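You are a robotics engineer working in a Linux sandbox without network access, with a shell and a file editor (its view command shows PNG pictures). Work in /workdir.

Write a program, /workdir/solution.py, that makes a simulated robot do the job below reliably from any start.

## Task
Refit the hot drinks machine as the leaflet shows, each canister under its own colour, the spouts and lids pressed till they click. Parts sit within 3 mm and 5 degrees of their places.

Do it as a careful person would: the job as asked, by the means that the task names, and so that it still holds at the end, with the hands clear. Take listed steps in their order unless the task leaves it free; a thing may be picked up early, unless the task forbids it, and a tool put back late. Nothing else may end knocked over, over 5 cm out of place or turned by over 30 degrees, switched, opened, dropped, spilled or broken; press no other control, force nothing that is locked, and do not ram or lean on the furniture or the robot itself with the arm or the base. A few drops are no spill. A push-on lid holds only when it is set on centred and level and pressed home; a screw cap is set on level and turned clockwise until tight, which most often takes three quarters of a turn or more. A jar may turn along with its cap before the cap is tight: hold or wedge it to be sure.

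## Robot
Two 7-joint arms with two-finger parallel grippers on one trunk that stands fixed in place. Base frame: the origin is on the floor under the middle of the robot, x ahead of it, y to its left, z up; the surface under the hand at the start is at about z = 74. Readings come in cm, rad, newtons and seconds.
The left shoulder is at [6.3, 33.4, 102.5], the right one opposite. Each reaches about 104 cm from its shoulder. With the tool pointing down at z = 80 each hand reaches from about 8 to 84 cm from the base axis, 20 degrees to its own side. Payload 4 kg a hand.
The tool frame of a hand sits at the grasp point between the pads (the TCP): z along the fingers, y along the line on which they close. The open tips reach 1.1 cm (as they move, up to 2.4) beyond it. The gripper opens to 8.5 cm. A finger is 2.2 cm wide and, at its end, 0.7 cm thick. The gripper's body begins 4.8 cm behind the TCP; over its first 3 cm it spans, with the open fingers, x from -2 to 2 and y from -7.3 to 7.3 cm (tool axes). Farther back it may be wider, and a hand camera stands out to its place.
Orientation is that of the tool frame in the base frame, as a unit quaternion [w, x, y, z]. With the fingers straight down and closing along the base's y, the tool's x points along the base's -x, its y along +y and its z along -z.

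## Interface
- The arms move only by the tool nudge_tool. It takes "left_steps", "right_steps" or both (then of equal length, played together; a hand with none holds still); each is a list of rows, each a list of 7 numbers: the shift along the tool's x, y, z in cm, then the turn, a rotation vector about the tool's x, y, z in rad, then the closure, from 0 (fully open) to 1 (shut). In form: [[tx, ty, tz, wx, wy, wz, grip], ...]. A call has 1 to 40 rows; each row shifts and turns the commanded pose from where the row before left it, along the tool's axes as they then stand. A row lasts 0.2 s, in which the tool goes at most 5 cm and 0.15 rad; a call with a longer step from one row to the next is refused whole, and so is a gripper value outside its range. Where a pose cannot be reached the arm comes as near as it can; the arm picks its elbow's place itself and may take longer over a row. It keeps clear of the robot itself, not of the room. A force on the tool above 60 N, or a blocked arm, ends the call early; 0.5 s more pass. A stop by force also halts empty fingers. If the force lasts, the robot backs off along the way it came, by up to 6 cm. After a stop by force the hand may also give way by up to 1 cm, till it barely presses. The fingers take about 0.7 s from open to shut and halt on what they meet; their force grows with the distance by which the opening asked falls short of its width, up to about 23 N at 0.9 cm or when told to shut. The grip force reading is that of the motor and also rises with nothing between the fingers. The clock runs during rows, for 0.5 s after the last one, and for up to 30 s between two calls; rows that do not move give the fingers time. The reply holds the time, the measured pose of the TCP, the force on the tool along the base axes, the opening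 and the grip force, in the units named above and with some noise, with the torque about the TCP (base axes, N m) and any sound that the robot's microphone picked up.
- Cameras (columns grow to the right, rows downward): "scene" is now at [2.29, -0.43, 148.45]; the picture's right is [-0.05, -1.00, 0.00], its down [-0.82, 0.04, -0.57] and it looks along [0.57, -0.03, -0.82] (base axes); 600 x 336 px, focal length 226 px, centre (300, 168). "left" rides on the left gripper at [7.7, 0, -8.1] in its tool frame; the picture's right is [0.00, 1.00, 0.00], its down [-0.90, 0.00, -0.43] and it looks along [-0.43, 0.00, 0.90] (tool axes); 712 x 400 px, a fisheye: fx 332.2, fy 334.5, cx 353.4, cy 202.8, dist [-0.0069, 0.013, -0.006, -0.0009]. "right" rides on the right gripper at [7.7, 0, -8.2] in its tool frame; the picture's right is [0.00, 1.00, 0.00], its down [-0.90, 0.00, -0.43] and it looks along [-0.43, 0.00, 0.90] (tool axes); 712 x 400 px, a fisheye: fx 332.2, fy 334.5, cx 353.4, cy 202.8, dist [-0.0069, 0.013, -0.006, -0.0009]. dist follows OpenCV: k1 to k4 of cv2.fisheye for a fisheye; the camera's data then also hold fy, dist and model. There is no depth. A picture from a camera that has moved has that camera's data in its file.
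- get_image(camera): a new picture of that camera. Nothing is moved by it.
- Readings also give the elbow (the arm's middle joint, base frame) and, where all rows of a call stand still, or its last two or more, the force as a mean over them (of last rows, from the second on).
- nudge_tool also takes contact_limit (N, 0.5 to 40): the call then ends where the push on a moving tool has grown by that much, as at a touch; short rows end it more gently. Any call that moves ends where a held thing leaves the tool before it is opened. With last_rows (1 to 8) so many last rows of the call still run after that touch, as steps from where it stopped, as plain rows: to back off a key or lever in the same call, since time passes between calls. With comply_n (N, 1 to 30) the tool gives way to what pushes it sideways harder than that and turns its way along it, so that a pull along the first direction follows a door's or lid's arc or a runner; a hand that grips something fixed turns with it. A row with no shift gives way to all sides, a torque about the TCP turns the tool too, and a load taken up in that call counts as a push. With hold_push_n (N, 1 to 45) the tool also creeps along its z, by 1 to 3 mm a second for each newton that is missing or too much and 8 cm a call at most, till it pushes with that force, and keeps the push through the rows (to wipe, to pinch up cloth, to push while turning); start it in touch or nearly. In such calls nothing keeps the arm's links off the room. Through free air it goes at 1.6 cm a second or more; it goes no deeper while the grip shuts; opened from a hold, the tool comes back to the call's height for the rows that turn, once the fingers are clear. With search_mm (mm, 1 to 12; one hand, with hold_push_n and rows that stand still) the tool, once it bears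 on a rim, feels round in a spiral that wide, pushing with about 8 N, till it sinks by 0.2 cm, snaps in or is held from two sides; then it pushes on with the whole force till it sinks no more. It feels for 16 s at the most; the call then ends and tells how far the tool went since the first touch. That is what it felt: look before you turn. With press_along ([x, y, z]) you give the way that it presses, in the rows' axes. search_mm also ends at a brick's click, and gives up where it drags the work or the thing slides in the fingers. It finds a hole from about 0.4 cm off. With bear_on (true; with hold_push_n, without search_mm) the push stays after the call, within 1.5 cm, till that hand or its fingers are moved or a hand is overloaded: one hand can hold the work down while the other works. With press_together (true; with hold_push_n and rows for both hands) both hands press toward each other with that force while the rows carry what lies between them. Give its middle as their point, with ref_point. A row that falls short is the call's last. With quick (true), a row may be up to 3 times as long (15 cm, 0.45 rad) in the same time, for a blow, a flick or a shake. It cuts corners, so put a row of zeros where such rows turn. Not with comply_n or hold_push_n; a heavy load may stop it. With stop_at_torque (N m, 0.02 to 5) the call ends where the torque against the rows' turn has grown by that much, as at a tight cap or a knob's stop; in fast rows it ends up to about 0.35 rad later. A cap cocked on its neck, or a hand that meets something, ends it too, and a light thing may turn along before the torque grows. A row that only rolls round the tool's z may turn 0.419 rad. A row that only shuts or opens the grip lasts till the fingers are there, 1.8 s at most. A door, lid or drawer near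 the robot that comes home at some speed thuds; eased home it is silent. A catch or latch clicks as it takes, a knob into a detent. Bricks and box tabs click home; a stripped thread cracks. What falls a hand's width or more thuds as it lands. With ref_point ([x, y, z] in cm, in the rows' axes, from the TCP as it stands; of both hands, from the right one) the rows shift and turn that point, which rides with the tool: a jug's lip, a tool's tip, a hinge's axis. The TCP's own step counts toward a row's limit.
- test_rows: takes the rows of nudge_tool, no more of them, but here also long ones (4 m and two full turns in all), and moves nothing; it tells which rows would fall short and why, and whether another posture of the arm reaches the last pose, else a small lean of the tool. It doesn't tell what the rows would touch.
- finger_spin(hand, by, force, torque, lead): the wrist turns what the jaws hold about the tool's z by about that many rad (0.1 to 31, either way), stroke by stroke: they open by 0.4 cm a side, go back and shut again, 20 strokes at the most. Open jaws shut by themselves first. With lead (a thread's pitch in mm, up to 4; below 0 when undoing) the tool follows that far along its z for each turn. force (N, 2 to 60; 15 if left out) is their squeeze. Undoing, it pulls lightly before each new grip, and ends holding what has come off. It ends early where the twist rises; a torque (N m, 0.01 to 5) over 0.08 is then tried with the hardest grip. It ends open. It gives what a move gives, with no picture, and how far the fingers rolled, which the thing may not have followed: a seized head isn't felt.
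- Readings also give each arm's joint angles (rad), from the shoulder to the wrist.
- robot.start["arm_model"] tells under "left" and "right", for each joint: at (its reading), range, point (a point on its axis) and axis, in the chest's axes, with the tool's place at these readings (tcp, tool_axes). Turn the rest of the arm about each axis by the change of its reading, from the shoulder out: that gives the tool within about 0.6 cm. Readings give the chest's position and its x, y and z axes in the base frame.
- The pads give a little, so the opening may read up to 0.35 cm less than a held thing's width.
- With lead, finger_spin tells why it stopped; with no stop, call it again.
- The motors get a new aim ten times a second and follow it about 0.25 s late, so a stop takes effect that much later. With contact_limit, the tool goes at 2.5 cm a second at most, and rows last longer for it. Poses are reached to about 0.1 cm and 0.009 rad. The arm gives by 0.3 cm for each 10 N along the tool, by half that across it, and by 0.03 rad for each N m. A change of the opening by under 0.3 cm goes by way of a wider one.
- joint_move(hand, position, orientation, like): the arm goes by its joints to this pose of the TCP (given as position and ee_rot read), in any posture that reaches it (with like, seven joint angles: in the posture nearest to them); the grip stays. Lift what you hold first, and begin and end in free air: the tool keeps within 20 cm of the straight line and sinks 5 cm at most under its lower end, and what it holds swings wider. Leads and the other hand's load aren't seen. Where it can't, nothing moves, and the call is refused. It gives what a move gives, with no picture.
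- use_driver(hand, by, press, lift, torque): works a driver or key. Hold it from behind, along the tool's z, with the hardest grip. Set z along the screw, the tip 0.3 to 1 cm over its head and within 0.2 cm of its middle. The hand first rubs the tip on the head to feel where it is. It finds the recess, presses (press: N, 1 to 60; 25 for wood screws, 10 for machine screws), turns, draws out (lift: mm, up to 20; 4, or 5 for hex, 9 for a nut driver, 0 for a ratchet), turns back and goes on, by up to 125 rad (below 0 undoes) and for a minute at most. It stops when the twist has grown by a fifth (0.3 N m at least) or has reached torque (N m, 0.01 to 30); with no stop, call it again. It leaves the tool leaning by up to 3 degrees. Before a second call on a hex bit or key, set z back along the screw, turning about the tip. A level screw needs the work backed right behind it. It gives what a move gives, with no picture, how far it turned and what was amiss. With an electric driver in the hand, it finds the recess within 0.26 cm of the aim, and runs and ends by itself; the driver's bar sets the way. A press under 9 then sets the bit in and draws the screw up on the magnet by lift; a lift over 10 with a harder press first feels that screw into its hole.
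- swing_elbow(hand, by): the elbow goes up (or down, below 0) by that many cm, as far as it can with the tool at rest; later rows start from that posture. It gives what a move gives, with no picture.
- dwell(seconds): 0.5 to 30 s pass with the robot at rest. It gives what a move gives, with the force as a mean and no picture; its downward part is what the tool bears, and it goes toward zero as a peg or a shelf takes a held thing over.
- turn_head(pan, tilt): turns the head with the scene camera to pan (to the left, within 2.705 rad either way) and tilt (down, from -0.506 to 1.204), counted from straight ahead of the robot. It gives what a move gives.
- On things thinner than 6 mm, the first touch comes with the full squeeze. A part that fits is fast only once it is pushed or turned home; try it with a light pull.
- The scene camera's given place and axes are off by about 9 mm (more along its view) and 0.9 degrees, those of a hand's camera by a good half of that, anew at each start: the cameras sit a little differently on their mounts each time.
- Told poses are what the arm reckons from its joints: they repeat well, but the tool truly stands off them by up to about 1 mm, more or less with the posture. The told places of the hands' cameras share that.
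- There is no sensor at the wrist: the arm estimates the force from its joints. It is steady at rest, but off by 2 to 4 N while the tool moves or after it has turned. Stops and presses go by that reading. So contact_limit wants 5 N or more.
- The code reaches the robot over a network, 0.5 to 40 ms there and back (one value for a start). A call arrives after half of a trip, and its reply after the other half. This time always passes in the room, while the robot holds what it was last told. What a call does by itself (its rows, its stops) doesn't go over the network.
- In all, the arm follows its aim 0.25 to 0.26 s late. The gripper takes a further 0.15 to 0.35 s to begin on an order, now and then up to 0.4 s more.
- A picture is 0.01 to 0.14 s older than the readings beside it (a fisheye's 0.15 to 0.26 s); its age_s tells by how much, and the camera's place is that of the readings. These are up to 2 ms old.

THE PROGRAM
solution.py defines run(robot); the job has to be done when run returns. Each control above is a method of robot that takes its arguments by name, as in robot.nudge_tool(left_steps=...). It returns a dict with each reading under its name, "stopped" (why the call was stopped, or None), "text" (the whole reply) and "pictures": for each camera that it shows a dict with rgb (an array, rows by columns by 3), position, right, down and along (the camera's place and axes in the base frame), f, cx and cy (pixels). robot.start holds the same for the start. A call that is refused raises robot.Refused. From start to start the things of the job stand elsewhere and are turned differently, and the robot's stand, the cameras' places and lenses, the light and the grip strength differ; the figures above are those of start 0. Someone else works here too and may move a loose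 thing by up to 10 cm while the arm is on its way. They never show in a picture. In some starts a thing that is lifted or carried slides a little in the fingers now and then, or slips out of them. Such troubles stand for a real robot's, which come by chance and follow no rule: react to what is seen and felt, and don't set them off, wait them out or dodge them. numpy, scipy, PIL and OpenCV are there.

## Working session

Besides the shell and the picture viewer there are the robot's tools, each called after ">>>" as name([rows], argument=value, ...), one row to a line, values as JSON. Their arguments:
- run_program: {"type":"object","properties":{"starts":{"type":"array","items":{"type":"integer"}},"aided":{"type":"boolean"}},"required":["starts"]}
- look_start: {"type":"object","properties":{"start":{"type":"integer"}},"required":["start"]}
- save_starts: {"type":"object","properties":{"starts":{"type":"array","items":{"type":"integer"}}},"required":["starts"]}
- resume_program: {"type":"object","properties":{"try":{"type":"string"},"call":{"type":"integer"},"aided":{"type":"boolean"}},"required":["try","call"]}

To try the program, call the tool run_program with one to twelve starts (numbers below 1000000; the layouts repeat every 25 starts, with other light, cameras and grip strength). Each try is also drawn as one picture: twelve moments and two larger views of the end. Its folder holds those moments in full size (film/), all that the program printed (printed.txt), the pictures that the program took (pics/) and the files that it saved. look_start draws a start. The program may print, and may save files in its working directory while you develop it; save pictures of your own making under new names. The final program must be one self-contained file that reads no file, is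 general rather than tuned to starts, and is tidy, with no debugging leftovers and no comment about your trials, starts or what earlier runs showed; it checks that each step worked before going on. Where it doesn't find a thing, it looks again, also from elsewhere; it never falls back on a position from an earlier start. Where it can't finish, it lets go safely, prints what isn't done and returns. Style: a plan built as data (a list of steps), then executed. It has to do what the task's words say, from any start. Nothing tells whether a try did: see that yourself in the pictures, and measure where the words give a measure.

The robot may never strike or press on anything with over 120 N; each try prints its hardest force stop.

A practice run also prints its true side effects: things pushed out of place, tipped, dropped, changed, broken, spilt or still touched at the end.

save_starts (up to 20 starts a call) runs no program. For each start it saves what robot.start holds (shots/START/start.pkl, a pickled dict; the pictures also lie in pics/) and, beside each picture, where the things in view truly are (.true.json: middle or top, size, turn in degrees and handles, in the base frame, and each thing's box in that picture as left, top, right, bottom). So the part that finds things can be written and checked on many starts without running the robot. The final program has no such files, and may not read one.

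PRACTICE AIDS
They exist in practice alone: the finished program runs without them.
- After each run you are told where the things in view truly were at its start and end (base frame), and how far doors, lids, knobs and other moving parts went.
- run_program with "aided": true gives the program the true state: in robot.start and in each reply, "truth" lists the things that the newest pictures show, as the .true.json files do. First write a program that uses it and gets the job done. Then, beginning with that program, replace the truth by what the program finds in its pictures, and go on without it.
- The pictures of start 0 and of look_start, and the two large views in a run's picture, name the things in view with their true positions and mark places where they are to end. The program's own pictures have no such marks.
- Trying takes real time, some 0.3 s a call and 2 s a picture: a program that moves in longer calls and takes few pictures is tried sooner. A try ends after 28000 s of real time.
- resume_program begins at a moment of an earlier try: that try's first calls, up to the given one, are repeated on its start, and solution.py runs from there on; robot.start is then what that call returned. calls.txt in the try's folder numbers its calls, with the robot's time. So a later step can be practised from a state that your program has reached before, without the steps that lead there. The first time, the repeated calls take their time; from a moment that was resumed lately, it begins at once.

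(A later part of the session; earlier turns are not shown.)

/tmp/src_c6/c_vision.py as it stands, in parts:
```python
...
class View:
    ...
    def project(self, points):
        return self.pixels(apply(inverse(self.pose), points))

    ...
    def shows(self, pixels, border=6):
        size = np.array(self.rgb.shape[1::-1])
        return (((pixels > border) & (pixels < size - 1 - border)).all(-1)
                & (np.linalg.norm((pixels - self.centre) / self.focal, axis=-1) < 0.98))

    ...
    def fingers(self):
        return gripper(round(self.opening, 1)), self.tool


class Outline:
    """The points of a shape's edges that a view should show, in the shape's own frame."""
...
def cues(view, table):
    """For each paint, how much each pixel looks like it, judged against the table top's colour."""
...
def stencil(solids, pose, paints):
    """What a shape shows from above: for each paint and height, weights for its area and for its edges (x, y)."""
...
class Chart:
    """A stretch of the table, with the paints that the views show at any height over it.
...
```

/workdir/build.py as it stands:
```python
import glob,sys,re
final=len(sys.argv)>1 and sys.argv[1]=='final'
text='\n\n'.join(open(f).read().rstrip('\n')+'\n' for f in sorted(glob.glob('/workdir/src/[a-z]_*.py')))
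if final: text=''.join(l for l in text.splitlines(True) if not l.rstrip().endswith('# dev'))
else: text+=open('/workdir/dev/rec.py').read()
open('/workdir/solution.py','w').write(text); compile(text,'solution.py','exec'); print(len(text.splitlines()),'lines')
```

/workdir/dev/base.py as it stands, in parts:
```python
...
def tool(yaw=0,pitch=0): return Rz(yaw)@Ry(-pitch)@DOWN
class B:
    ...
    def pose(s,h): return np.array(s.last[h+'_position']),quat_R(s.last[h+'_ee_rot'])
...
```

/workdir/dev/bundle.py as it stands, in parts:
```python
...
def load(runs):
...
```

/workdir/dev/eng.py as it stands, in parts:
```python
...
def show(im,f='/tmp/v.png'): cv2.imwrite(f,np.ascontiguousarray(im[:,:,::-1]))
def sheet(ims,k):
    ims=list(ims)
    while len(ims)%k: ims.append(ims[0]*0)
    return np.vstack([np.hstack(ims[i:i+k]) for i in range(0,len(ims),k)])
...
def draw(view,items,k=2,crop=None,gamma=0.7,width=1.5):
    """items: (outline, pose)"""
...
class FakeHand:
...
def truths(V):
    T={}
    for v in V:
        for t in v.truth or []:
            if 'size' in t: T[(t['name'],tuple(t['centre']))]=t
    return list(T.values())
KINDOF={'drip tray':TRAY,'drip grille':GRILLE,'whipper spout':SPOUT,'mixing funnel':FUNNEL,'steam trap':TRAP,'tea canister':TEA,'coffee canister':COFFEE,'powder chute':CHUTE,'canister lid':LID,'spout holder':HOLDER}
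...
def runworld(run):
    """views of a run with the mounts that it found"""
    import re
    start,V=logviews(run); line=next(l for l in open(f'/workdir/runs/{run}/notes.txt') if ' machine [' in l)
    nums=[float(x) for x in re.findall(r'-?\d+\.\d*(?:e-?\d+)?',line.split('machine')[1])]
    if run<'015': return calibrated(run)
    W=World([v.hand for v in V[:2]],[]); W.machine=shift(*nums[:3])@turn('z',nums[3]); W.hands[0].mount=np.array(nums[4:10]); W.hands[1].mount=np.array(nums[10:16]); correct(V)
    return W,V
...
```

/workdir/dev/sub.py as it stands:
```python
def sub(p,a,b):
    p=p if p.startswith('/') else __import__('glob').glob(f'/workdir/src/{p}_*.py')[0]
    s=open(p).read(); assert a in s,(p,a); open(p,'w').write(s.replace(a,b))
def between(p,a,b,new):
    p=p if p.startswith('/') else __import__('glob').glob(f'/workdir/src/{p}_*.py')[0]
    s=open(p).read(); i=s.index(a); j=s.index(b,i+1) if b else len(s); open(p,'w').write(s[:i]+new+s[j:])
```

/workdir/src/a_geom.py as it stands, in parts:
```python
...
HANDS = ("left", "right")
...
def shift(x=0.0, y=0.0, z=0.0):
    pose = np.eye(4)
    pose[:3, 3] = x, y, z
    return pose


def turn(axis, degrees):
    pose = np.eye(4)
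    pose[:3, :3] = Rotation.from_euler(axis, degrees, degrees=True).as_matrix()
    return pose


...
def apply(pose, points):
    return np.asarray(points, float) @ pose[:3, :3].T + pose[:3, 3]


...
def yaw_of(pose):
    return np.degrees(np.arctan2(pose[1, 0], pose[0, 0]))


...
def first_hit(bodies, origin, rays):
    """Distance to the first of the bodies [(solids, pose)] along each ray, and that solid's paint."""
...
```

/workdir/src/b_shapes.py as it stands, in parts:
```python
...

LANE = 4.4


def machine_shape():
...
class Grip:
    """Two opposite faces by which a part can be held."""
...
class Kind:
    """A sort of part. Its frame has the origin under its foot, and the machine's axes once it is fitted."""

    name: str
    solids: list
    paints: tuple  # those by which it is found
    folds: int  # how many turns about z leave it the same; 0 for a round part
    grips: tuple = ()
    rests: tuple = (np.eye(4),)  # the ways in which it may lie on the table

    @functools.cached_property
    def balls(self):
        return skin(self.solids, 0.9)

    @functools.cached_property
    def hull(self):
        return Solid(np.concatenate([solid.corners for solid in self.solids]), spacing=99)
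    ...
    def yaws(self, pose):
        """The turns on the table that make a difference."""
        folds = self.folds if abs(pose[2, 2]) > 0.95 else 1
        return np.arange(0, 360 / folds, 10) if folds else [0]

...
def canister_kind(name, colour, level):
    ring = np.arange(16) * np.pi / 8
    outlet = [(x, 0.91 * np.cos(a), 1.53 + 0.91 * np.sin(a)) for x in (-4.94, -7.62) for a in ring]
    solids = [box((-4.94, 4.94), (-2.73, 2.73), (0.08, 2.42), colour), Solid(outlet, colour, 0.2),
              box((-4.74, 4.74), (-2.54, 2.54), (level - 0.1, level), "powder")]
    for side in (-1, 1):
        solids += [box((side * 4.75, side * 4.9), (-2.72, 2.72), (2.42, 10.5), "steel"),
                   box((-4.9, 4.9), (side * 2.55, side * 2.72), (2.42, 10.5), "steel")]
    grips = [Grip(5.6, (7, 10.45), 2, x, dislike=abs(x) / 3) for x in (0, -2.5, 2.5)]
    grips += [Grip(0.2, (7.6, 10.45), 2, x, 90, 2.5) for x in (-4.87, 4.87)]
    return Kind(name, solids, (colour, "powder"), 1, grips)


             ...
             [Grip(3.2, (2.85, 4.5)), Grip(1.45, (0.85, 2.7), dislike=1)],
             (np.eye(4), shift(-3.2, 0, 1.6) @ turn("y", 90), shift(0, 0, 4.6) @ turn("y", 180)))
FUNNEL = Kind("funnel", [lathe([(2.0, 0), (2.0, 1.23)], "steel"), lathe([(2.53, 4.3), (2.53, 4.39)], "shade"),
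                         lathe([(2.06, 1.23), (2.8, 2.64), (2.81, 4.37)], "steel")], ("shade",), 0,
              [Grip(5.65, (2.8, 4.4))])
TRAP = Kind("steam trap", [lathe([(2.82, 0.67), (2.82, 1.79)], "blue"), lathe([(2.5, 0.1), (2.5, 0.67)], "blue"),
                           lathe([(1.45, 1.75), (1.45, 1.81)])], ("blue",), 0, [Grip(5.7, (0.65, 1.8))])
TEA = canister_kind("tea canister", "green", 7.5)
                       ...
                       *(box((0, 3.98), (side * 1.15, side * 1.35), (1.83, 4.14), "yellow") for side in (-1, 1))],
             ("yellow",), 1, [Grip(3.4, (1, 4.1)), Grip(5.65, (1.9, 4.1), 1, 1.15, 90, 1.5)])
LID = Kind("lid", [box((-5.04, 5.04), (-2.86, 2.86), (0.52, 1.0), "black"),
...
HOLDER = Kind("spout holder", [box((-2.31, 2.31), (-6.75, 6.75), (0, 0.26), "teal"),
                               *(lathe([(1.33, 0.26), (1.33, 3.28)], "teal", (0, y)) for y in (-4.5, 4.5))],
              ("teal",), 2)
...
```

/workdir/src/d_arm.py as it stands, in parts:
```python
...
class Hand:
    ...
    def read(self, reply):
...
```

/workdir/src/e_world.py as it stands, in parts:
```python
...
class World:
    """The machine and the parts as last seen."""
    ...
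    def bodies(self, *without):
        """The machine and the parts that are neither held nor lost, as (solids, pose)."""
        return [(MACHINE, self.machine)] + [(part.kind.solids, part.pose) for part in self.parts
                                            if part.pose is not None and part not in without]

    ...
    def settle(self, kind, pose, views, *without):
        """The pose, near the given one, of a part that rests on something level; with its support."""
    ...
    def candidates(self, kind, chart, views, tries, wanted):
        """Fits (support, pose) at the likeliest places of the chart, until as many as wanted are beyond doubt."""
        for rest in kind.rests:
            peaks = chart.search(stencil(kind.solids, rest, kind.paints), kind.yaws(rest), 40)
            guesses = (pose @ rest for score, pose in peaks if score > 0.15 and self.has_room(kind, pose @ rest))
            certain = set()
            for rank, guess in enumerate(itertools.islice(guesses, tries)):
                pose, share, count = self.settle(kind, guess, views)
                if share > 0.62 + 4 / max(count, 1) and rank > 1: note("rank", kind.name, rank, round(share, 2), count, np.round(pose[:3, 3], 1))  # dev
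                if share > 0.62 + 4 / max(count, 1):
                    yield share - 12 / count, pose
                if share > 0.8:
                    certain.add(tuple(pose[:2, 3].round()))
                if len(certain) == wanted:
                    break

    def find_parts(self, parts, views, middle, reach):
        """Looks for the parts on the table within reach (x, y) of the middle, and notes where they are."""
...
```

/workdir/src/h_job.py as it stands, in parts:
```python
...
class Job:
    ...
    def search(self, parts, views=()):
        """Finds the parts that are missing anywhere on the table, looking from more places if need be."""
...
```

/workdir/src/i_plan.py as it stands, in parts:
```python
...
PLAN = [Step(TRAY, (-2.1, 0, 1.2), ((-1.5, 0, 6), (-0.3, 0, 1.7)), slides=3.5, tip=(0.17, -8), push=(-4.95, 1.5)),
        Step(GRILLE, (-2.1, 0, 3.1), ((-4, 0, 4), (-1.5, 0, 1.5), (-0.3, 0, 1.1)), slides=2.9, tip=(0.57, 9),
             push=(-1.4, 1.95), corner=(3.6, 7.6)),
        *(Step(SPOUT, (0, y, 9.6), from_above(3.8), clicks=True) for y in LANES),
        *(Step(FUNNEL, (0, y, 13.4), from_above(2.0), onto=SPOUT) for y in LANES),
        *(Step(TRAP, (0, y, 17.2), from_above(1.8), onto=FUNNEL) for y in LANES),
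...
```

>>> run_program(starts=[35,37,40,46], aided=true)

```text
start 35: the program ran to its end; ended at 352 s after 214 calls; force stops 0; side effects: tm chute0 on the floor; tm chute1 on the floor; picture: runs/016_start35/film.png
truly, at the start (base frame, cm): mixing funnel middle [62.5, -2.8, 76.2], turned 22.0 degrees; steam trap middle [49.5, -26.9, 74.9], turned 161.0 degrees; tea canister middle [59.4, 23.6, 79.2], turned 93.0 degrees; powder chute middle [40.4, 31.5, 76.2], turned -23.0 degrees; mixing funnel middle [60.3, -12.1, 76.2], turned -101.0 degrees; steam trap middle [52.4, -17.7, 74.9], turned -91.0 degrees; coffee canister middle [82.5, 31.5, 79.2], turned 10.0 degrees; powder chute middle [42.9, 42.8, 76.2], turned -3.0 degrees; drip tray middle [43.2, -13.0, 75.3], turned -92.0 degrees; drip grille middle [42.6, 15.5, 75.0], turned -97.0 degrees; whipper spout middle [66.1, -26.5, 76.3], turned 3.0 degrees; canister lid middle [67.3, 37.4, 75.2], turned 89.0 degrees; whipper spout middle [73.0, -23.4, 76.3], turned -13.0 degrees; canister lid middle [54.7, 34.3, 75.2], turned -63.0 degrees
truly, at the end (base frame, cm): mixing funnel middle [62.6, -7.1, 76.2], turned -57.0 degrees; steam trap middle [62.6, -33.1, 74.9], turned -50.0 degrees; tea canister middle [59.4, 23.6, 79.2], turned 93.0 degrees; powder chute middle [8.8, 32.5, 2.2], turned 167.0 degrees; mixing funnel middle [60.0, -13.3, 76.2], turned -99.0 degrees; steam trap middle [69.2, -22.0, 75.1], turned 56.0 degrees; coffee canister middle [82.5, 31.5, 79.2], turned 10.0 degrees; drip tray middle [43.2, -13.0, 75.3], turned -92.0 degrees; drip grille middle [43.6, 15.4, 75.0], turned -95.0 degrees; whipper spout middle [66.1, -26.5, 76.3], turned 3.0 degrees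; canister lid middle [66.3, 37.4, 75.2], turned 89.0 degrees; whipper spout middle [77.9, -27.2, 76.3], turned -111.0 degrees; canister lid middle [58.1, 36.7, 75.9], turned -67.0 degrees; snack box left front ear middle [43.1, -66.5, 74.1], turned to -0.0 degrees (shut 90.0, open 0.0); snack box front wall middle [43.0, -80.0, 74.1], turned to 0.0 degrees (shut 90.0, open 0.0); peanut bar middle [46.5, -48.5, 74.8], turned 5.0 degrees
truly, parts that move: snack box left front ear turns from 90 (shut) to 0 (open) degrees: -0 at the start, -0 to -0 on the way, -0 at the end; snack box front wall turns from 90 (shut) to 0 (open) degrees: 0 at the start, 0 to 0 on the way, 0 at the end; snack box left outer wall turns from 90 (shut) to 0 (open) degrees: 0 at the start, 0 to 0 on the way, 0 at the end
drop: the funnel has been moved
real 327 s, sim 352 s, calls 214 {'test_rows': 18, 'nudge_tool': 159, 'get_image': 69, 'joint_move': 17}

start 37: the program ran to its end; ended at 409 s after 234 calls; force stops 0; side effects: tm trap1 on the floor; picture: runs/016_start37/film.png
truly, at the start (base frame, cm): mixing funnel middle [56.3, -25.5, 76.2], turned -89.0 degrees; steam trap middle [48.7, -27.8, 74.9], turned -98.0 degrees; tea canister middle [71.5, 13.3, 79.2], turned -83.0 degrees; powder chute middle [39.3, 16.6, 76.2], turned -95.0 degrees; mixing funnel middle [57.1, -37.0, 76.2], turned -18.0 degrees; steam trap middle [45.6, -45.9, 74.9], turned -12.0 degrees; coffee canister middle [79.3, 23.5, 79.2], turned -88.0 degrees; powder chute middle [45.5, 29.0, 76.2], turned 66.0 degrees; drip tray middle [38.1, -29.7, 75.3], turned -91.0 degrees; drip grille middle [36.4, -2.5, 75.0], turned -86.0 degrees; whipper spout middle [61.4, -16.7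, 76.3], turned 170.0 degrees; canister lid middle [51.8, 9.3, 75.2], turned 85.0 degrees; whipper spout middle [59.1, -44.7, 76.3], turned 19.0 degrees; canister lid middle [59.5, 25.9, 75.2], turned -56.0 degrees
truly, at the end (base frame, cm): mixing funnel middle [47.7, -27.8, 78.0], turned -91.0 degrees; steam trap middle [48.6, -27.8, 74.9], turned -97.0 degrees; tea canister middle [79.4, 18.5, 76.8], turned -105.0 degrees; powder chute middle [35.9, 26.2, 76.2], turned 128.0 degrees; mixing funnel middle [72.1, -36.3, 76.2], turned -153.0 degrees; steam trap middle [-178.0, -115.7, 2.9], turned -173.0 degrees; coffee canister middle [79.4, 27.5, 79.2], turned -103.0 degrees; powder chute middle [46.9, 27.3, 75.6], turned -138.0 degrees; drip tray middle [38.1, -29.7, 75.3], turned -91.0 degrees; drip grille middle [33.7, -2.7, 75.0], turned -89.0 degrees; whipper spout middle [61.4, -16.7, 76.3], turned 170.0 degrees; canister lid middle [51.8, 9.3, 75.2], turned 85.0 degrees; whipper spout middle [59.1, -44.7, 76.3], turned 19.0 degrees; canister lid middle [66.6, 22.8, 75.3], turned 61.0 degrees; peanut bar middle [41.5, -63.5, 74.8], turned 5.0 degrees; snack box left front ear middle [38.1, -81.5, 74.1], turned to -0.0 degrees (shut 90.0, open 0.0)
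truly, parts that move: snack box left front ear turns from 90 (shut) to 0 (open) degrees: -0 at the start, -0 to -0 on the way, -0 at the end; snack box left inner wall turns from 90 (shut) to 0 (open) degrees: 0 at the start, 0 to 0 on the way, 0 at the end; snack box left wall top turns from 90 (shut) to 0 (open) degrees: 0 at the start, 0 to 0 on the way, 0 at the end
drop: the steam trap has been moved
drop: the coffee canister has been moved
real 366 s, sim 409 s, calls 234 {'joint_move': 32, 'test_rows': 16, 'nudge_tool': 185, 'get_image': 71}

start 40: the program ran to its end; ended at 411 s after 236 calls; force stops 0; side effects: tm grille on the floor; picture: runs/016_start40/film.png
truly, at the start (base frame, cm): mixing funnel middle [62.1, -18.6, 76.2], turned -88.0 degrees; steam trap middle [54.4, -22.4, 74.9], turned 93.0 degrees; tea canister middle [64.5, 13.9, 79.2], turned 83.0 degrees; powder chute middle [41.1, 15.6, 76.2], turned 50.0 degrees; mixing funnel middle [62.0, -26.7, 76.2], turned -87.0 degrees; steam trap middle [53.9, -38.3, 74.9], turned 155.0 degrees; coffee canister middle [80.4, 25.1, 79.2], turned 118.0 degrees; powder chute middle [60.2, 21.0, 76.2], turned -92.0 degrees; drip tray middle [42.5, -25.1, 75.3], turned -89.0 degrees; drip grille middle [42.5, -2.8, 75.0], turned -85.0 degrees; whipper spout middle [75.1, -24.1, 76.3], turned -116.0 degrees; canister lid middle [65.1, 32.0, 75.2], turned -11.0 degrees; whipper spout middle [62.3, -36.6, 76.3], turned 143.0 degrees; canister lid middle [42.9, 26.5, 75.2], turned -24.0 degrees
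truly, at the end (base frame, cm): mixing funnel middle [62.5, -17.2, 76.6], turned -107.0 degrees; steam trap middle [60.6, -32.9, 74.9], turned -61.0 degrees; tea canister middle [64.5, 13.9, 79.2], turned 83.0 degrees; powder chute middle [41.5, 16.0, 75.9], turned 36.0 degrees; mixing funnel middle [64.5, -26.1, 76.2], turned -101.0 degrees; steam trap middle [54.4, -39.4, 74.9], turned 164.0 degrees; coffee canister middle [82.3, 36.5, 76.8], turned 147.0 degrees; powder chute middle [59.5, 20.4, 76.2], turned -109.0 degrees; drip tray middle [42.5, -25.1, 75.3], turned -89.0 degrees; drip grille middle [30.4, -17.6, 1.0], turned -85.0 degrees; whipper spout middle [75.1, -24.1, 76.3], turned -116.0 degrees; canister lid middle [65.1, 26.0, 75.2], turned -6.0 degrees; whipper spout middle [69.9, -43.5, 76.3], turned -4.0 degrees; canister lid middle [42.8, 26.4, 75.2], turned -25.0 degrees; snack box left front ear middle [43.1, -76.5, 74.1], turned to -0.0 degrees (shut 90.0, open 0.0); peanut bar middle [46.5, -58.5, 74.8], turned 5.0 degrees
truly, parts that move: snack box left front ear turns from 90 (shut) to 0 (open) degrees: -0 at the start, -0 to -0 on the way, -0 at the end
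real 371 s, sim 411 s, calls 236 {'joint_move': 29, 'test_rows': 17, 'nudge_tool': 184, 'get_image': 75}

start 46: the program ran to its end; ended at 409 s after 242 calls; force stops 0; side effects: tm coffee was dropped, not set down; tm tea was dropped, not set down; tm grille was dropped, not set down; picture: runs/016_start46/film.png
truly, at the start (base frame, cm): mixing funnel middle [55.3, -17.7, 76.2], turned -180.0 degrees; steam trap middle [47.9, -17.5, 74.9], turned -88.0 degrees; tea canister middle [66.2, 16.5, 79.2], turned -28.0 degrees; powder chute middle [35.1, 33.7, 76.2], turned -19.0 degrees; mixing funnel middle [55.8, -35.3, 76.2], turned -3.0 degrees; steam trap middle [50.9, -26.0, 74.9], turned -96.0 degrees; coffee canister middle [62.0, 33.6, 79.2], turned -101.0 degrees; powder chute middle [49.9, 32.4, 76.2], turned -40.0 degrees; drip tray middle [39.2, -29.1, 75.3], turned 91.0 degrees; drip grille middle [38.9, -3.3, 75.0], turned -83.0 degrees; whipper spout middle [70.4, -34.4, 76.3], turned 125.0 degrees; canister lid middle [42.4, 16.3, 75.2], turned -11.0 degrees; whipper spout middle [57.7, -28.0, 76.3], turned 102.0 degrees; canister lid middle [53.3, 22.1, 75.2], turned -93.0 degrees
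truly, at the end (base frame, cm): mixing funnel middle [58.3, -17.2, 76.2], turned -179.0 degrees; steam trap middle [68.4, -13.2, 75.1], turned 69.0 degrees; tea canister middle [67.5, 20.7, 79.2], turned -31.0 degrees; powder chute middle [34.7, 32.8, 76.2], turned -18.0 degrees; mixing funnel middle [65.0, -38.7, 76.6], turned 30.0 degrees; steam trap middle [59.0, -35.3, 74.9], turned 53.0 degrees; coffee canister middle [65.4, 33.3, 79.2], turned -91.0 degrees; powder chute middle [40.3, 26.4, 76.2], turned -77.0 degrees; drip tray middle [39.2, -29.1, 75.3], turned 91.0 degrees; drip grille middle [36.9, -3.7, 75.0], turned -82.0 degrees; whipper spout middle [70.4, -34.4, 76.3], turned 125.0 degrees; canister lid middle [41.7, 12.3, 75.2], turned -12.0 degrees; whipper spout middle [59.8, -28.8, 75.6], turned 90.0 degrees; canister lid middle [58.1, 22.3, 75.4], turned 61.0 degrees; peanut bar middle [41.5, -58.5, 74.8], turned 5.0 degrees; snack box left front ear middle [38.1, -76.5, 74.1], turned to -0.0 degrees (shut 90.0, open 0.0)
truly, parts that move: snack box left front ear turns from 90 (shut) to 0 (open) degrees: -0 at the start, -0 to -0 on the way, -0 at the end
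drop: the funnel has been moved
real 373 s, sim 409 s, calls 242 {'test_rows': 15, 'nudge_tool': 196, 'joint_move': 22, 'get_image': 84}
```

```bash
cd /workdir; python3 build.py; grep -h DROP runs/016_*/notes.txt | sed 's/.*DROP //; s/array//' | sort | cut -c1-100
```

```text
1899 lines
chute height 10 tilt 44 (([ 7.31, -1.86,  2.17]), 90, 121.0)
chute height 13 tilt -13 (([-8.89, -5.16,  2.16]), 180, -77.0)
chute height 16 tilt -24 (([-31.13,   2.09, -71.79]), 180, 167.0)
chute height 16 tilt 15 (([0.01, 0.15, 2.16]), 0, -18.0)
chute height 16 tilt 20 (([-2.36,  9.49,  2.17]), 180, 128.0)
chute height 17 tilt -27 (([-7.45, -0.46,  1.51]), 90, 139.0)
chute height 17 tilt 18 (([-0.41,  1.09,  1.91]), 34, 36.0)
coffee canister height 11 tilt 41 (([ 3.17, 12.01,  2.81]), 90, 147.0)
coffee canister height 13 tilt -25 (([ 2.08, -0.02,  5.16]), 0, -91.0)
funnel height 11 tilt -14 (([-9.42,  9.21,  3.97]), 55, -91.0)
funnel height 11 tilt -16 (([ 0.09, -4.31,  2.21]), 0, -57.0)
funnel height 11 tilt -16 (([0.44, 1.39, 2.61]), 73, -107.0)
funnel height 12 tilt 15 (([-8.64, -2.24,  3.97]), 55, -91.0)
funnel height 15 tilt 38 (([ 9.16, -3.32,  2.56]), 73, 30.0)
funnel height 9 tilt -23 (([1.71, 0.68, 2.21]), 0, -106.0)
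grille height 11 tilt 31 (([-2.73, -0.23,  0.97]), 0, -89.0)
grille height 14 tilt -14 (([ 1.01, -0.09,  1.01]), 0, -95.0)
grille height 14 tilt -28 (([-2.02, -0.31,  0.96]), 0, -82.0)
grille height 18 tilt -45 (([-12.01, -14.8 , -72.99]), 180, -85.0)
lid height 10 tilt 45 (([ 0.09, -5.95,  1.21]), 0, -6.0)
lid height 11 tilt 5 (([-0.04, -0.14,  1.21]), 0, -25.0)
lid height 14 tilt 34 (([-0.68, -3.98,  1.16]), 0, -12.0)
lid height 18 tilt 16 (([-1.08,  0.08,  1.21]), 0, 89.0)
lid height 18 tilt 44 (([4.81, 0.2 , 1.36]), 148, 61.0)
lid height 8 tilt -39 (([3.42, 2.49, 1.91]), 8, -67.0)
lid height 9 tilt 15 (([ 7.06, -3.02,  1.27]), 0, 61.0)
steam trap height 11 tilt -38 (([ 8.08, -9.3 ,  0.86]), 180, 53.0)
steam trap height 11 tilt 31 (([-2.87, -9.2 ,  0.91]), 0, 161.0)
steam trap height 14 tilt 30 (([ 2.96, 18.15,  0.87]), 0, -97.0)
steam trap height 15 tilt 37 (([  6.22, -10.55,   0.91]), 0, -61.0)
steam trap height 16 tilt 8 (([ 0.47, -1.12,  0.91]), 0, 164.0)
steam trap height 17 tilt -38 (([13.08, -6.12,  0.91]), 180, -50.0)
steam trap height 19 tilt -35 (([ 3.  , -8.43,  0.86]), 0, -96.0)
tea canister height 15 tilt -30 (([6.45, 5.02, 2.77]), 90, -105.0)
tea canister height 16 tilt 6 (([0.61, 3.1 , 5.16]), 0, -31.0)
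```

```bash
cd /workdir; cat > dev/mkdrops.py <<'E'
from eng import *
import os,re
os.makedirs('drops',exist_ok=True); ims=[]
for run in ('016_start35','016_start37','016_start40','016_start46'):
    W,V=runworld(run); N=open(f'/workdir/runs/{run}/notes.txt').read()
    tour=int(re.search(r'#(\d+) TOUR',N)[1]); TV=[v for v in V if v.call>tour]
    T=truths(TV); singles=[]
    for m in re.finditer(r'#(\d+) DROP ([a-z ]+) height',N):
        v=next(v for v in V if v.call==int(m[1])); singles.append((m[2],v))
    pickle.dump((W.machine,TV,[t for t in T if t['name'] in KINDOF],singles),open(f'drops/{run}.pkl','wb'))
    for t in T:
        if t['name'] in KINDOF and t['tilt']>20 and t['centre'][2]>70:
            def d(v):
                return np.linalg.norm(v.pose[:3,3]-t['centre'])+99*(not any(u['name']==t['name'] and np.linalg.norm(np.subtract(u['centre'],t['centre']))<.3 for u in v.truth or []))+99*(not v.shows(v.project(np.array([t['centre']])),25)[0])
            v=min(V,key=d); c=v.project(np.array([t['centre']]))[0]; h=332*(9 if 'canister' in t['name'] else 5)/np.linalg.norm(v.pose[:3,3]-t['centre'])
            im=cv2.warpAffine((255*(v.rgb/255.)**.8).astype(np.uint8),np.array([[100/h,0,100-c[0]*100/h],[0,100/h,100-c[1]*100/h]]),(200,200),flags=cv2.INTER_CUBIC)[::-1,::-1].copy()
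            cv2.putText(im,f"{run[-2:]} {t['name'].split()[1]} {t['tilt']}",(3,14),0,.45,(255,0,0),1); ims.append(im); print(run[-2:],t['name'],t['centre'],t['tilt'],t['yaw'],t['size'])
show(sheet(ims,7))
E
dev/py mkdrops.py
```

```text
35 steam trap [62.6, -33.1, 74.9] 180 -50.0 [5.8, 5.6, 1.8]
35 steam trap [69.2, -22.0, 75.1] 176 56.0 [5.8, 5.6, 1.8]
35 whipper spout [77.9, -27.2, 76.3] 180 -111.0 [3.2, 3.2, 4.6]
37 mixing funnel [47.7, -27.8, 78.0] 55 -91.0 [5.7, 5.5, 4.4]
37 tea canister [79.4, 18.5, 76.8] 90 -105.0 [5.6, 12.7, 10.5]
37 powder chute [35.9, 26.2, 76.2] 180 128.0 [3.4, 5.7, 4.4]
37 mixing funnel [72.1, -36.3, 76.2] 180 -153.0 [5.7, 5.5, 4.4]
37 powder chute [46.9, 27.3, 75.6] 90 -138.0 [3.4, 5.7, 4.4]
40 mixing funnel [62.5, -17.2, 76.6] 73 -107.0 [5.7, 5.5, 4.4]
40 powder chute [41.5, 16.0, 75.9] 34 36.0 [3.4, 5.7, 4.4]
40 coffee canister [82.3, 36.5, 76.8] 90 147.0 [5.6, 12.7, 10.5]
40 whipper spout [69.9, -43.5, 76.3] 180 -4.0 [3.2, 3.2, 4.6]
46 steam trap [68.4, -13.2, 75.1] 176 69.0 [5.8, 5.6, 1.8]
46 mixing funnel [65.0, -38.7, 76.6] 73 30.0 [5.7, 5.5, 4.4]
46 steam trap [59.0, -35.3, 74.9] 180 53.0 [5.8, 5.6, 1.8]
46 powder chute [40.3, 26.4, 76.2] 180 -77.0 [3.4, 5.7, 4.4]
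46 whipper spout [59.8, -28.8, 75.6] 90 90.0 [3.2, 3.2, 4.6]
46 canister lid [58.1, 22.3, 75.4] 148 61.0 [5.8, 10.2, 2.5]
```

View /tmp/v.png

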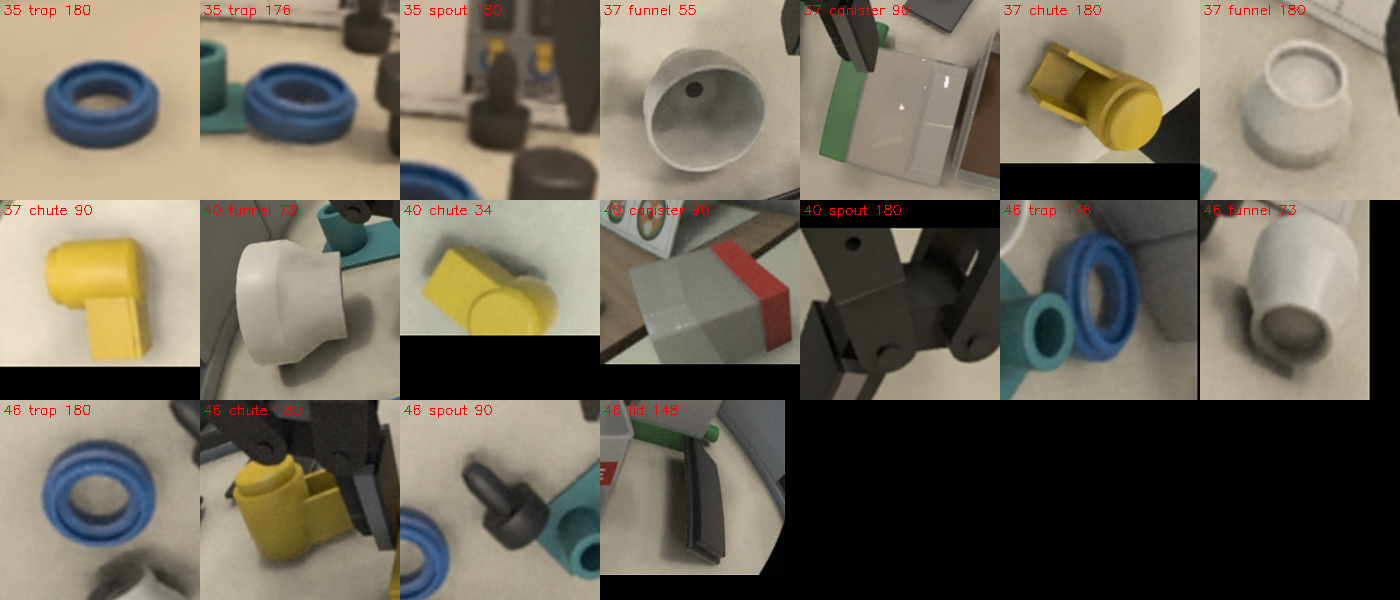

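```bash
cd /workdir; cp -r src /tmp/src_c7; cat > dev/t.py <<'E'
from sub import *
sub('b','''    return Kind(name, solids, (colour, "powder"), 1, grips)''','''    rests = (UPRIGHT, *(shift(0, side * 5.25, 2.8) @ turn("x", side * 90) for side in (-1, 1)), shift(-5.25, 0, 5) @ turn("y", 90))
    return Kind(name, solids, (colour, "powder"), 1, grips, rests)''')
sub('b','''    rests: tuple = (np.eye(4),)  # the ways in which it may lie on the table''','''    rests: tuple = (UPRIGHT,)  # the ways in which it may lie on the table; the second is halfway to upside down''')
sub('b','''LANE = 4.4
''','''LANE = 4.4
UPRIGHT = np.eye(4)
''')
sub('b','(np.eye(4), shift(-3.2, 0, 1.6)','(UPRIGHT, shift(-3.2, 0, 1.6)')
sub('b','''              [Grip(5.65, (2.8, 4.4))])''','''              [Grip(5.65, (2.8, 4.4)), Grip(4.05, (0, 1.2), dislike=1)],
              (UPRIGHT, shift(-2.2, 0, 1.93) @ turn("y", 73), shift(0, 0, 4.4) @ turn("y", 180)))''')
sub('b','''("blue",), 0, [Grip(5.7, (0.65, 1.8))])''','''("blue",), 0, [Grip(5.7, (0.65, 1.8))],
            (UPRIGHT, shift(0, 0, 1.8) @ turn("y", 180)))''')
sub('b','''Grip(5.65, (1.9, 4.1), 1, 1.15, 90, 1.5)])''','''Grip(5.65, (1.9, 4.1), 1, 1.15, 90, 1.5)],
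             (UPRIGHT, shift(-2.2, 0, 4) @ turn("y", 90), shift(0, 0, 4.36) @ turn("y", 180), shift(-1, 0, 0.75) @ turn("y", 34),
              *(shift(0, side * 2.2, 1.65) @ turn("x", side * 90) @ turn("z", side * -4) for side in (-1, 1))))''')
sub('e','''            peaks = chart.search(stencil(kind.solids, rest, kind.paints), kind.yaws(rest), 40)''','''            paints = kind.paints if rest is UPRIGHT else (kind.solids[0].paint,)
            peaks = chart.search(stencil(kind.solids, rest, paints), kind.yaws(rest), 40)''')
sub('e','''                    yield share - 12 / count, pose''','''                    yield share - 12 / count, pose''')
E
dev/py t.py; cat > dev/detdrop.py <<'E'
from eng import *
import time,io,contextlib,os
MID={'drip tray':(0,0,1.3),'grille':(0,0,1),'spout':(0,0,2.3),'funnel':(0,0,2.2),'steam trap':(0,0,.9),'chute':(1.2,0,2.2),'lid':(0,0,1.25),'spout holder':(0,0,1.7)}
def err(p,T):
    c=apply(p.pose,MID.get(p.kind.name,(-1.35,0,5.25))); t=min((t for t in T if KINDOF[t['name']] is p.kind),key=lambda t:np.linalg.norm(c-t['centre']),default=None)
    return (np.linalg.norm(c-t['centre']),np.degrees(np.arccos(np.clip(p.pose[2,2],-1,1))),t['tilt']) if t else (99,0,0)
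def run1(f):
    M,V,T,S=pickle.load(open(f,'rb')); W=World([FakeHand(h) for h in HANDS],[HOLDER]+[s.kind for s in PLAN]); W.machine=M; t0=time.time(); o=io.StringIO()
    with contextlib.redirect_stdout(o): W.find_parts(W.parts,V,apply(W.machine,(8,-3,0)),(36,52))
    out=[os.path.basename(f)[4:-4]+f' {time.time()-t0:.0f}s']
    for p in W.parts:
        if p.pose is None: out.append(p.kind.name+' MISSING;'); continue
        e=err(p,T)
        if p.kind is not HOLDER and (e[0]>.3 or e[1]>5 or e[2]>5): out.append('%s %.2f %d/%d;'%(p.kind.name,*e))
    out.append('\n   singles:')
    for name,v in S:
        T1=[t for t in v.truth if t['name'] in KINDOF]; keep=[(p,p.pose) for p in W.parts]; k=next(p.kind for p in W.parts if p.kind.name==name)
        T1=[t for t in T1 if KINDOF[t['name']] is k and t['centre'][2]>70 and np.linalg.norm(t['centre'][:2]-v.tool[:2,3])<17]
        for p in W.parts: p.pose=None
        P=[p for p in W.parts if p.kind is k][:len(T1)]
        with contextlib.redirect_stdout(o): W.find_parts(P,[v],v.tool[:3,3],(20,20))
        for p in P:
            e=err(p,T1) if p.pose is not None else None
            if e is None: out.append(f"{name} none {[t['tilt'] for t in T1]};")
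            elif e[0]>.4 or e[1]>5 or e[2]>5: out.append('%s %.2f %d/%d;'%(name,*e))
    return ' '.join(out)
if __name__=='__main__':
    from multiprocessing import Pool
    cv2.setNumThreads(1)
    for o in Pool(2).imap(run1,sorted(glob.glob('drops/*.pkl'))): print(o,flush=True)
E
dev/py detdrop.py
```

```text
start35 64s spout 0.06 180/180; steam trap 0.07 180/180; steam trap 0.25 0/176; chute MISSING; chute MISSING; lid MISSING; 
   singles: steam trap 20.73 180/0; steam trap 0.10 180/180; chute 0.07 89/90; lid 0.66 0/8;
start37 73s funnel 0.09 180/180; funnel MISSING; steam trap MISSING; steam trap MISSING; tea canister 0.15 89/90; chute 0.11 89/90; chute 0.14 180/180; 
   singles: funnel none [55, 0]; funnel 0.04 180/180; funnel none [55, 180]; chute 0.13 180/180; chute 0.07 179/180; chute 0.67 89/90; tea canister 0.10 89/90;
start40 45s grille MISSING; spout 0.11 180/180; funnel 0.07 73/73; coffee canister 0.08 89/90; chute 0.11 34/34; 
   singles: funnel none [73, 0]; funnel none [73, 0]; chute 0.12 34/34; coffee canister 0.14 89/90;
start46 44s spout 0.09 89/90; funnel MISSING; steam trap 0.09 180/180; steam trap 0.20 0/176; chute 0.01 179/180; lid MISSING; 
   singles: funnel none [73]; steam trap 0.33 180/0; steam trap 0.05 180/180; chute 0.01 180/180; chute 0.05 180/180; lid none [0, 148]; tea canister none [0];
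```

```bash
cd /workdir; cat > dev/t.py <<'E'
from eng import *
ims=[]
for run in ('016_start40','016_start46','016_start37'):
    M,V,T,S=pickle.load(open(f'drops/{run}.pkl','rb')); W=World([FakeHand(h) for h in HANDS],[]); W.machine=M
    for t in T:
        if t['name']!='mixing funnel' or t['tilt']==55: continue
        rest=FUNNEL.rests[{0:0,73:1,180:2}[t['tilt']]]; c=np.array(t['centre'])
        near=[v for n,v in S if any(np.linalg.norm(np.subtract(u['centre'],c))<.3 for u in v.truth) and np.linalg.norm(v.pose[:2,3]-c[:2])<22][:1]
        for views in (V,near):
            if not views: continue
            out=[]
            for bias in (4,1):
                ch=Chart(views,*np.c_[c[:2]-20,c[:2]+20],W.table,W.bodies(),bias)
                for paints in (('steel',),('shade',))[:1+(t['tilt']==0)]:
                    pk=ch.search(stencil(FUNNEL.solids,rest,paints),FUNNEL.yaws(rest),40)
                    k=next((i for i,(s,p) in enumerate(pk) if np.linalg.norm(apply(p@rest,(0,0,2.2))[:2]-c[:2])<1.6),None)
                    out.append(f'b{bias}{paints[0][:2]} '+('none' if k is None else 'rank%d %.2f share %.2f'%(k,pk[k][0],W.settle(FUNNEL,pk[k][1]@rest,views)[1])))
            fits=[W.settle(FUNNEL,shift(*c[:2],W.table)@turn('z',y)@rest,views) for y in FUNNEL.yaws(rest)[::3]]
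            b=max(fits,key=lambda f:f[1]); print(run[-2:],t['tilt'],len(views),*out,'| best %.2f %d yaw %.0f'%(b[1],b[2],yaw_of(b[0])),'2nd %.2f'%sorted(f[1] for f in fits)[len(fits)//2])
            if len(views)==1:
                v=views[0]; ims.append(draw(v,[(Outline(FUNNEL.solids,b[0],v),b[0])],3,250).copy())
                rays=v.rays(); bare=(rays[...,2]<-.6)&np.isinf(first_hit([v.fingers(),*W.bodies()],v.pose[:3,3],rays.reshape(-1,3))[0].reshape(rays.shape[:2])); cu=cues(v,bare)
                px=v.project(c[None])[0]; h=332*5/np.linalg.norm(v.pose[:3,3]-c)
                ims.append(cv2.warpAffine(np.dstack([cu['steel']]*3).astype(np.float32)*255,np.array([[125/h,0,125-px[0]*125/h],[0,125/h,125-px[1]*125/h]]),(250,250)).astype(np.uint8)[::-1,::-1])
show(sheet(ims,4))
E
dev/py t.py
```

```text
40 73 10 b4st rank3 0.18 share 0.74 b1st rank2 0.18 share 0.74 | best 0.74 529 yaw 101 2nd 0.35
40 73 1 b4st rank1 0.12 share 0.28 b1st rank1 0.12 share 0.28 | best 0.78 106 yaw 103 2nd 0.30
40 0 10 b4st rank0 0.21 share 0.76 b4sh rank0 0.53 share 0.76 b1st rank0 0.20 share 0.76 b1sh rank0 0.57 share 0.76 | best 0.76 637 yaw 0 2nd 0.76
46 0 10 b4st rank0 0.25 share 0.74 b4sh rank0 0.46 share 0.74 b1st rank0 0.26 share 0.74 b1sh rank0 0.49 share 0.74 | best 0.74 575 yaw 0 2nd 0.74
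46 0 1 b4st rank0 0.27 share 0.88 b4sh rank0 0.47 share 0.88 b1st rank0 0.27 share 0.88 b1sh rank0 0.48 share 0.88 | best 0.88 110 yaw 0 2nd 0.88
46 73 10 b4st none b1st none | best 0.80 496 yaw -14 2nd 0.43
46 73 1 b4st rank0 0.43 share 0.30 b1st rank0 0.43 share 0.30 | best 0.67 64 yaw -11 2nd 0.35
37 180 10 b4st rank0 0.23 share 0.70 b1st rank0 0.20 share 0.70 | best 0.70 351 yaw 180 2nd 0.70
37 180 1 b4st rank0 0.19 share 0.75 b1st rank1 0.19 share 0.75 | best 0.75 62 yaw 180 2nd 0.75
```

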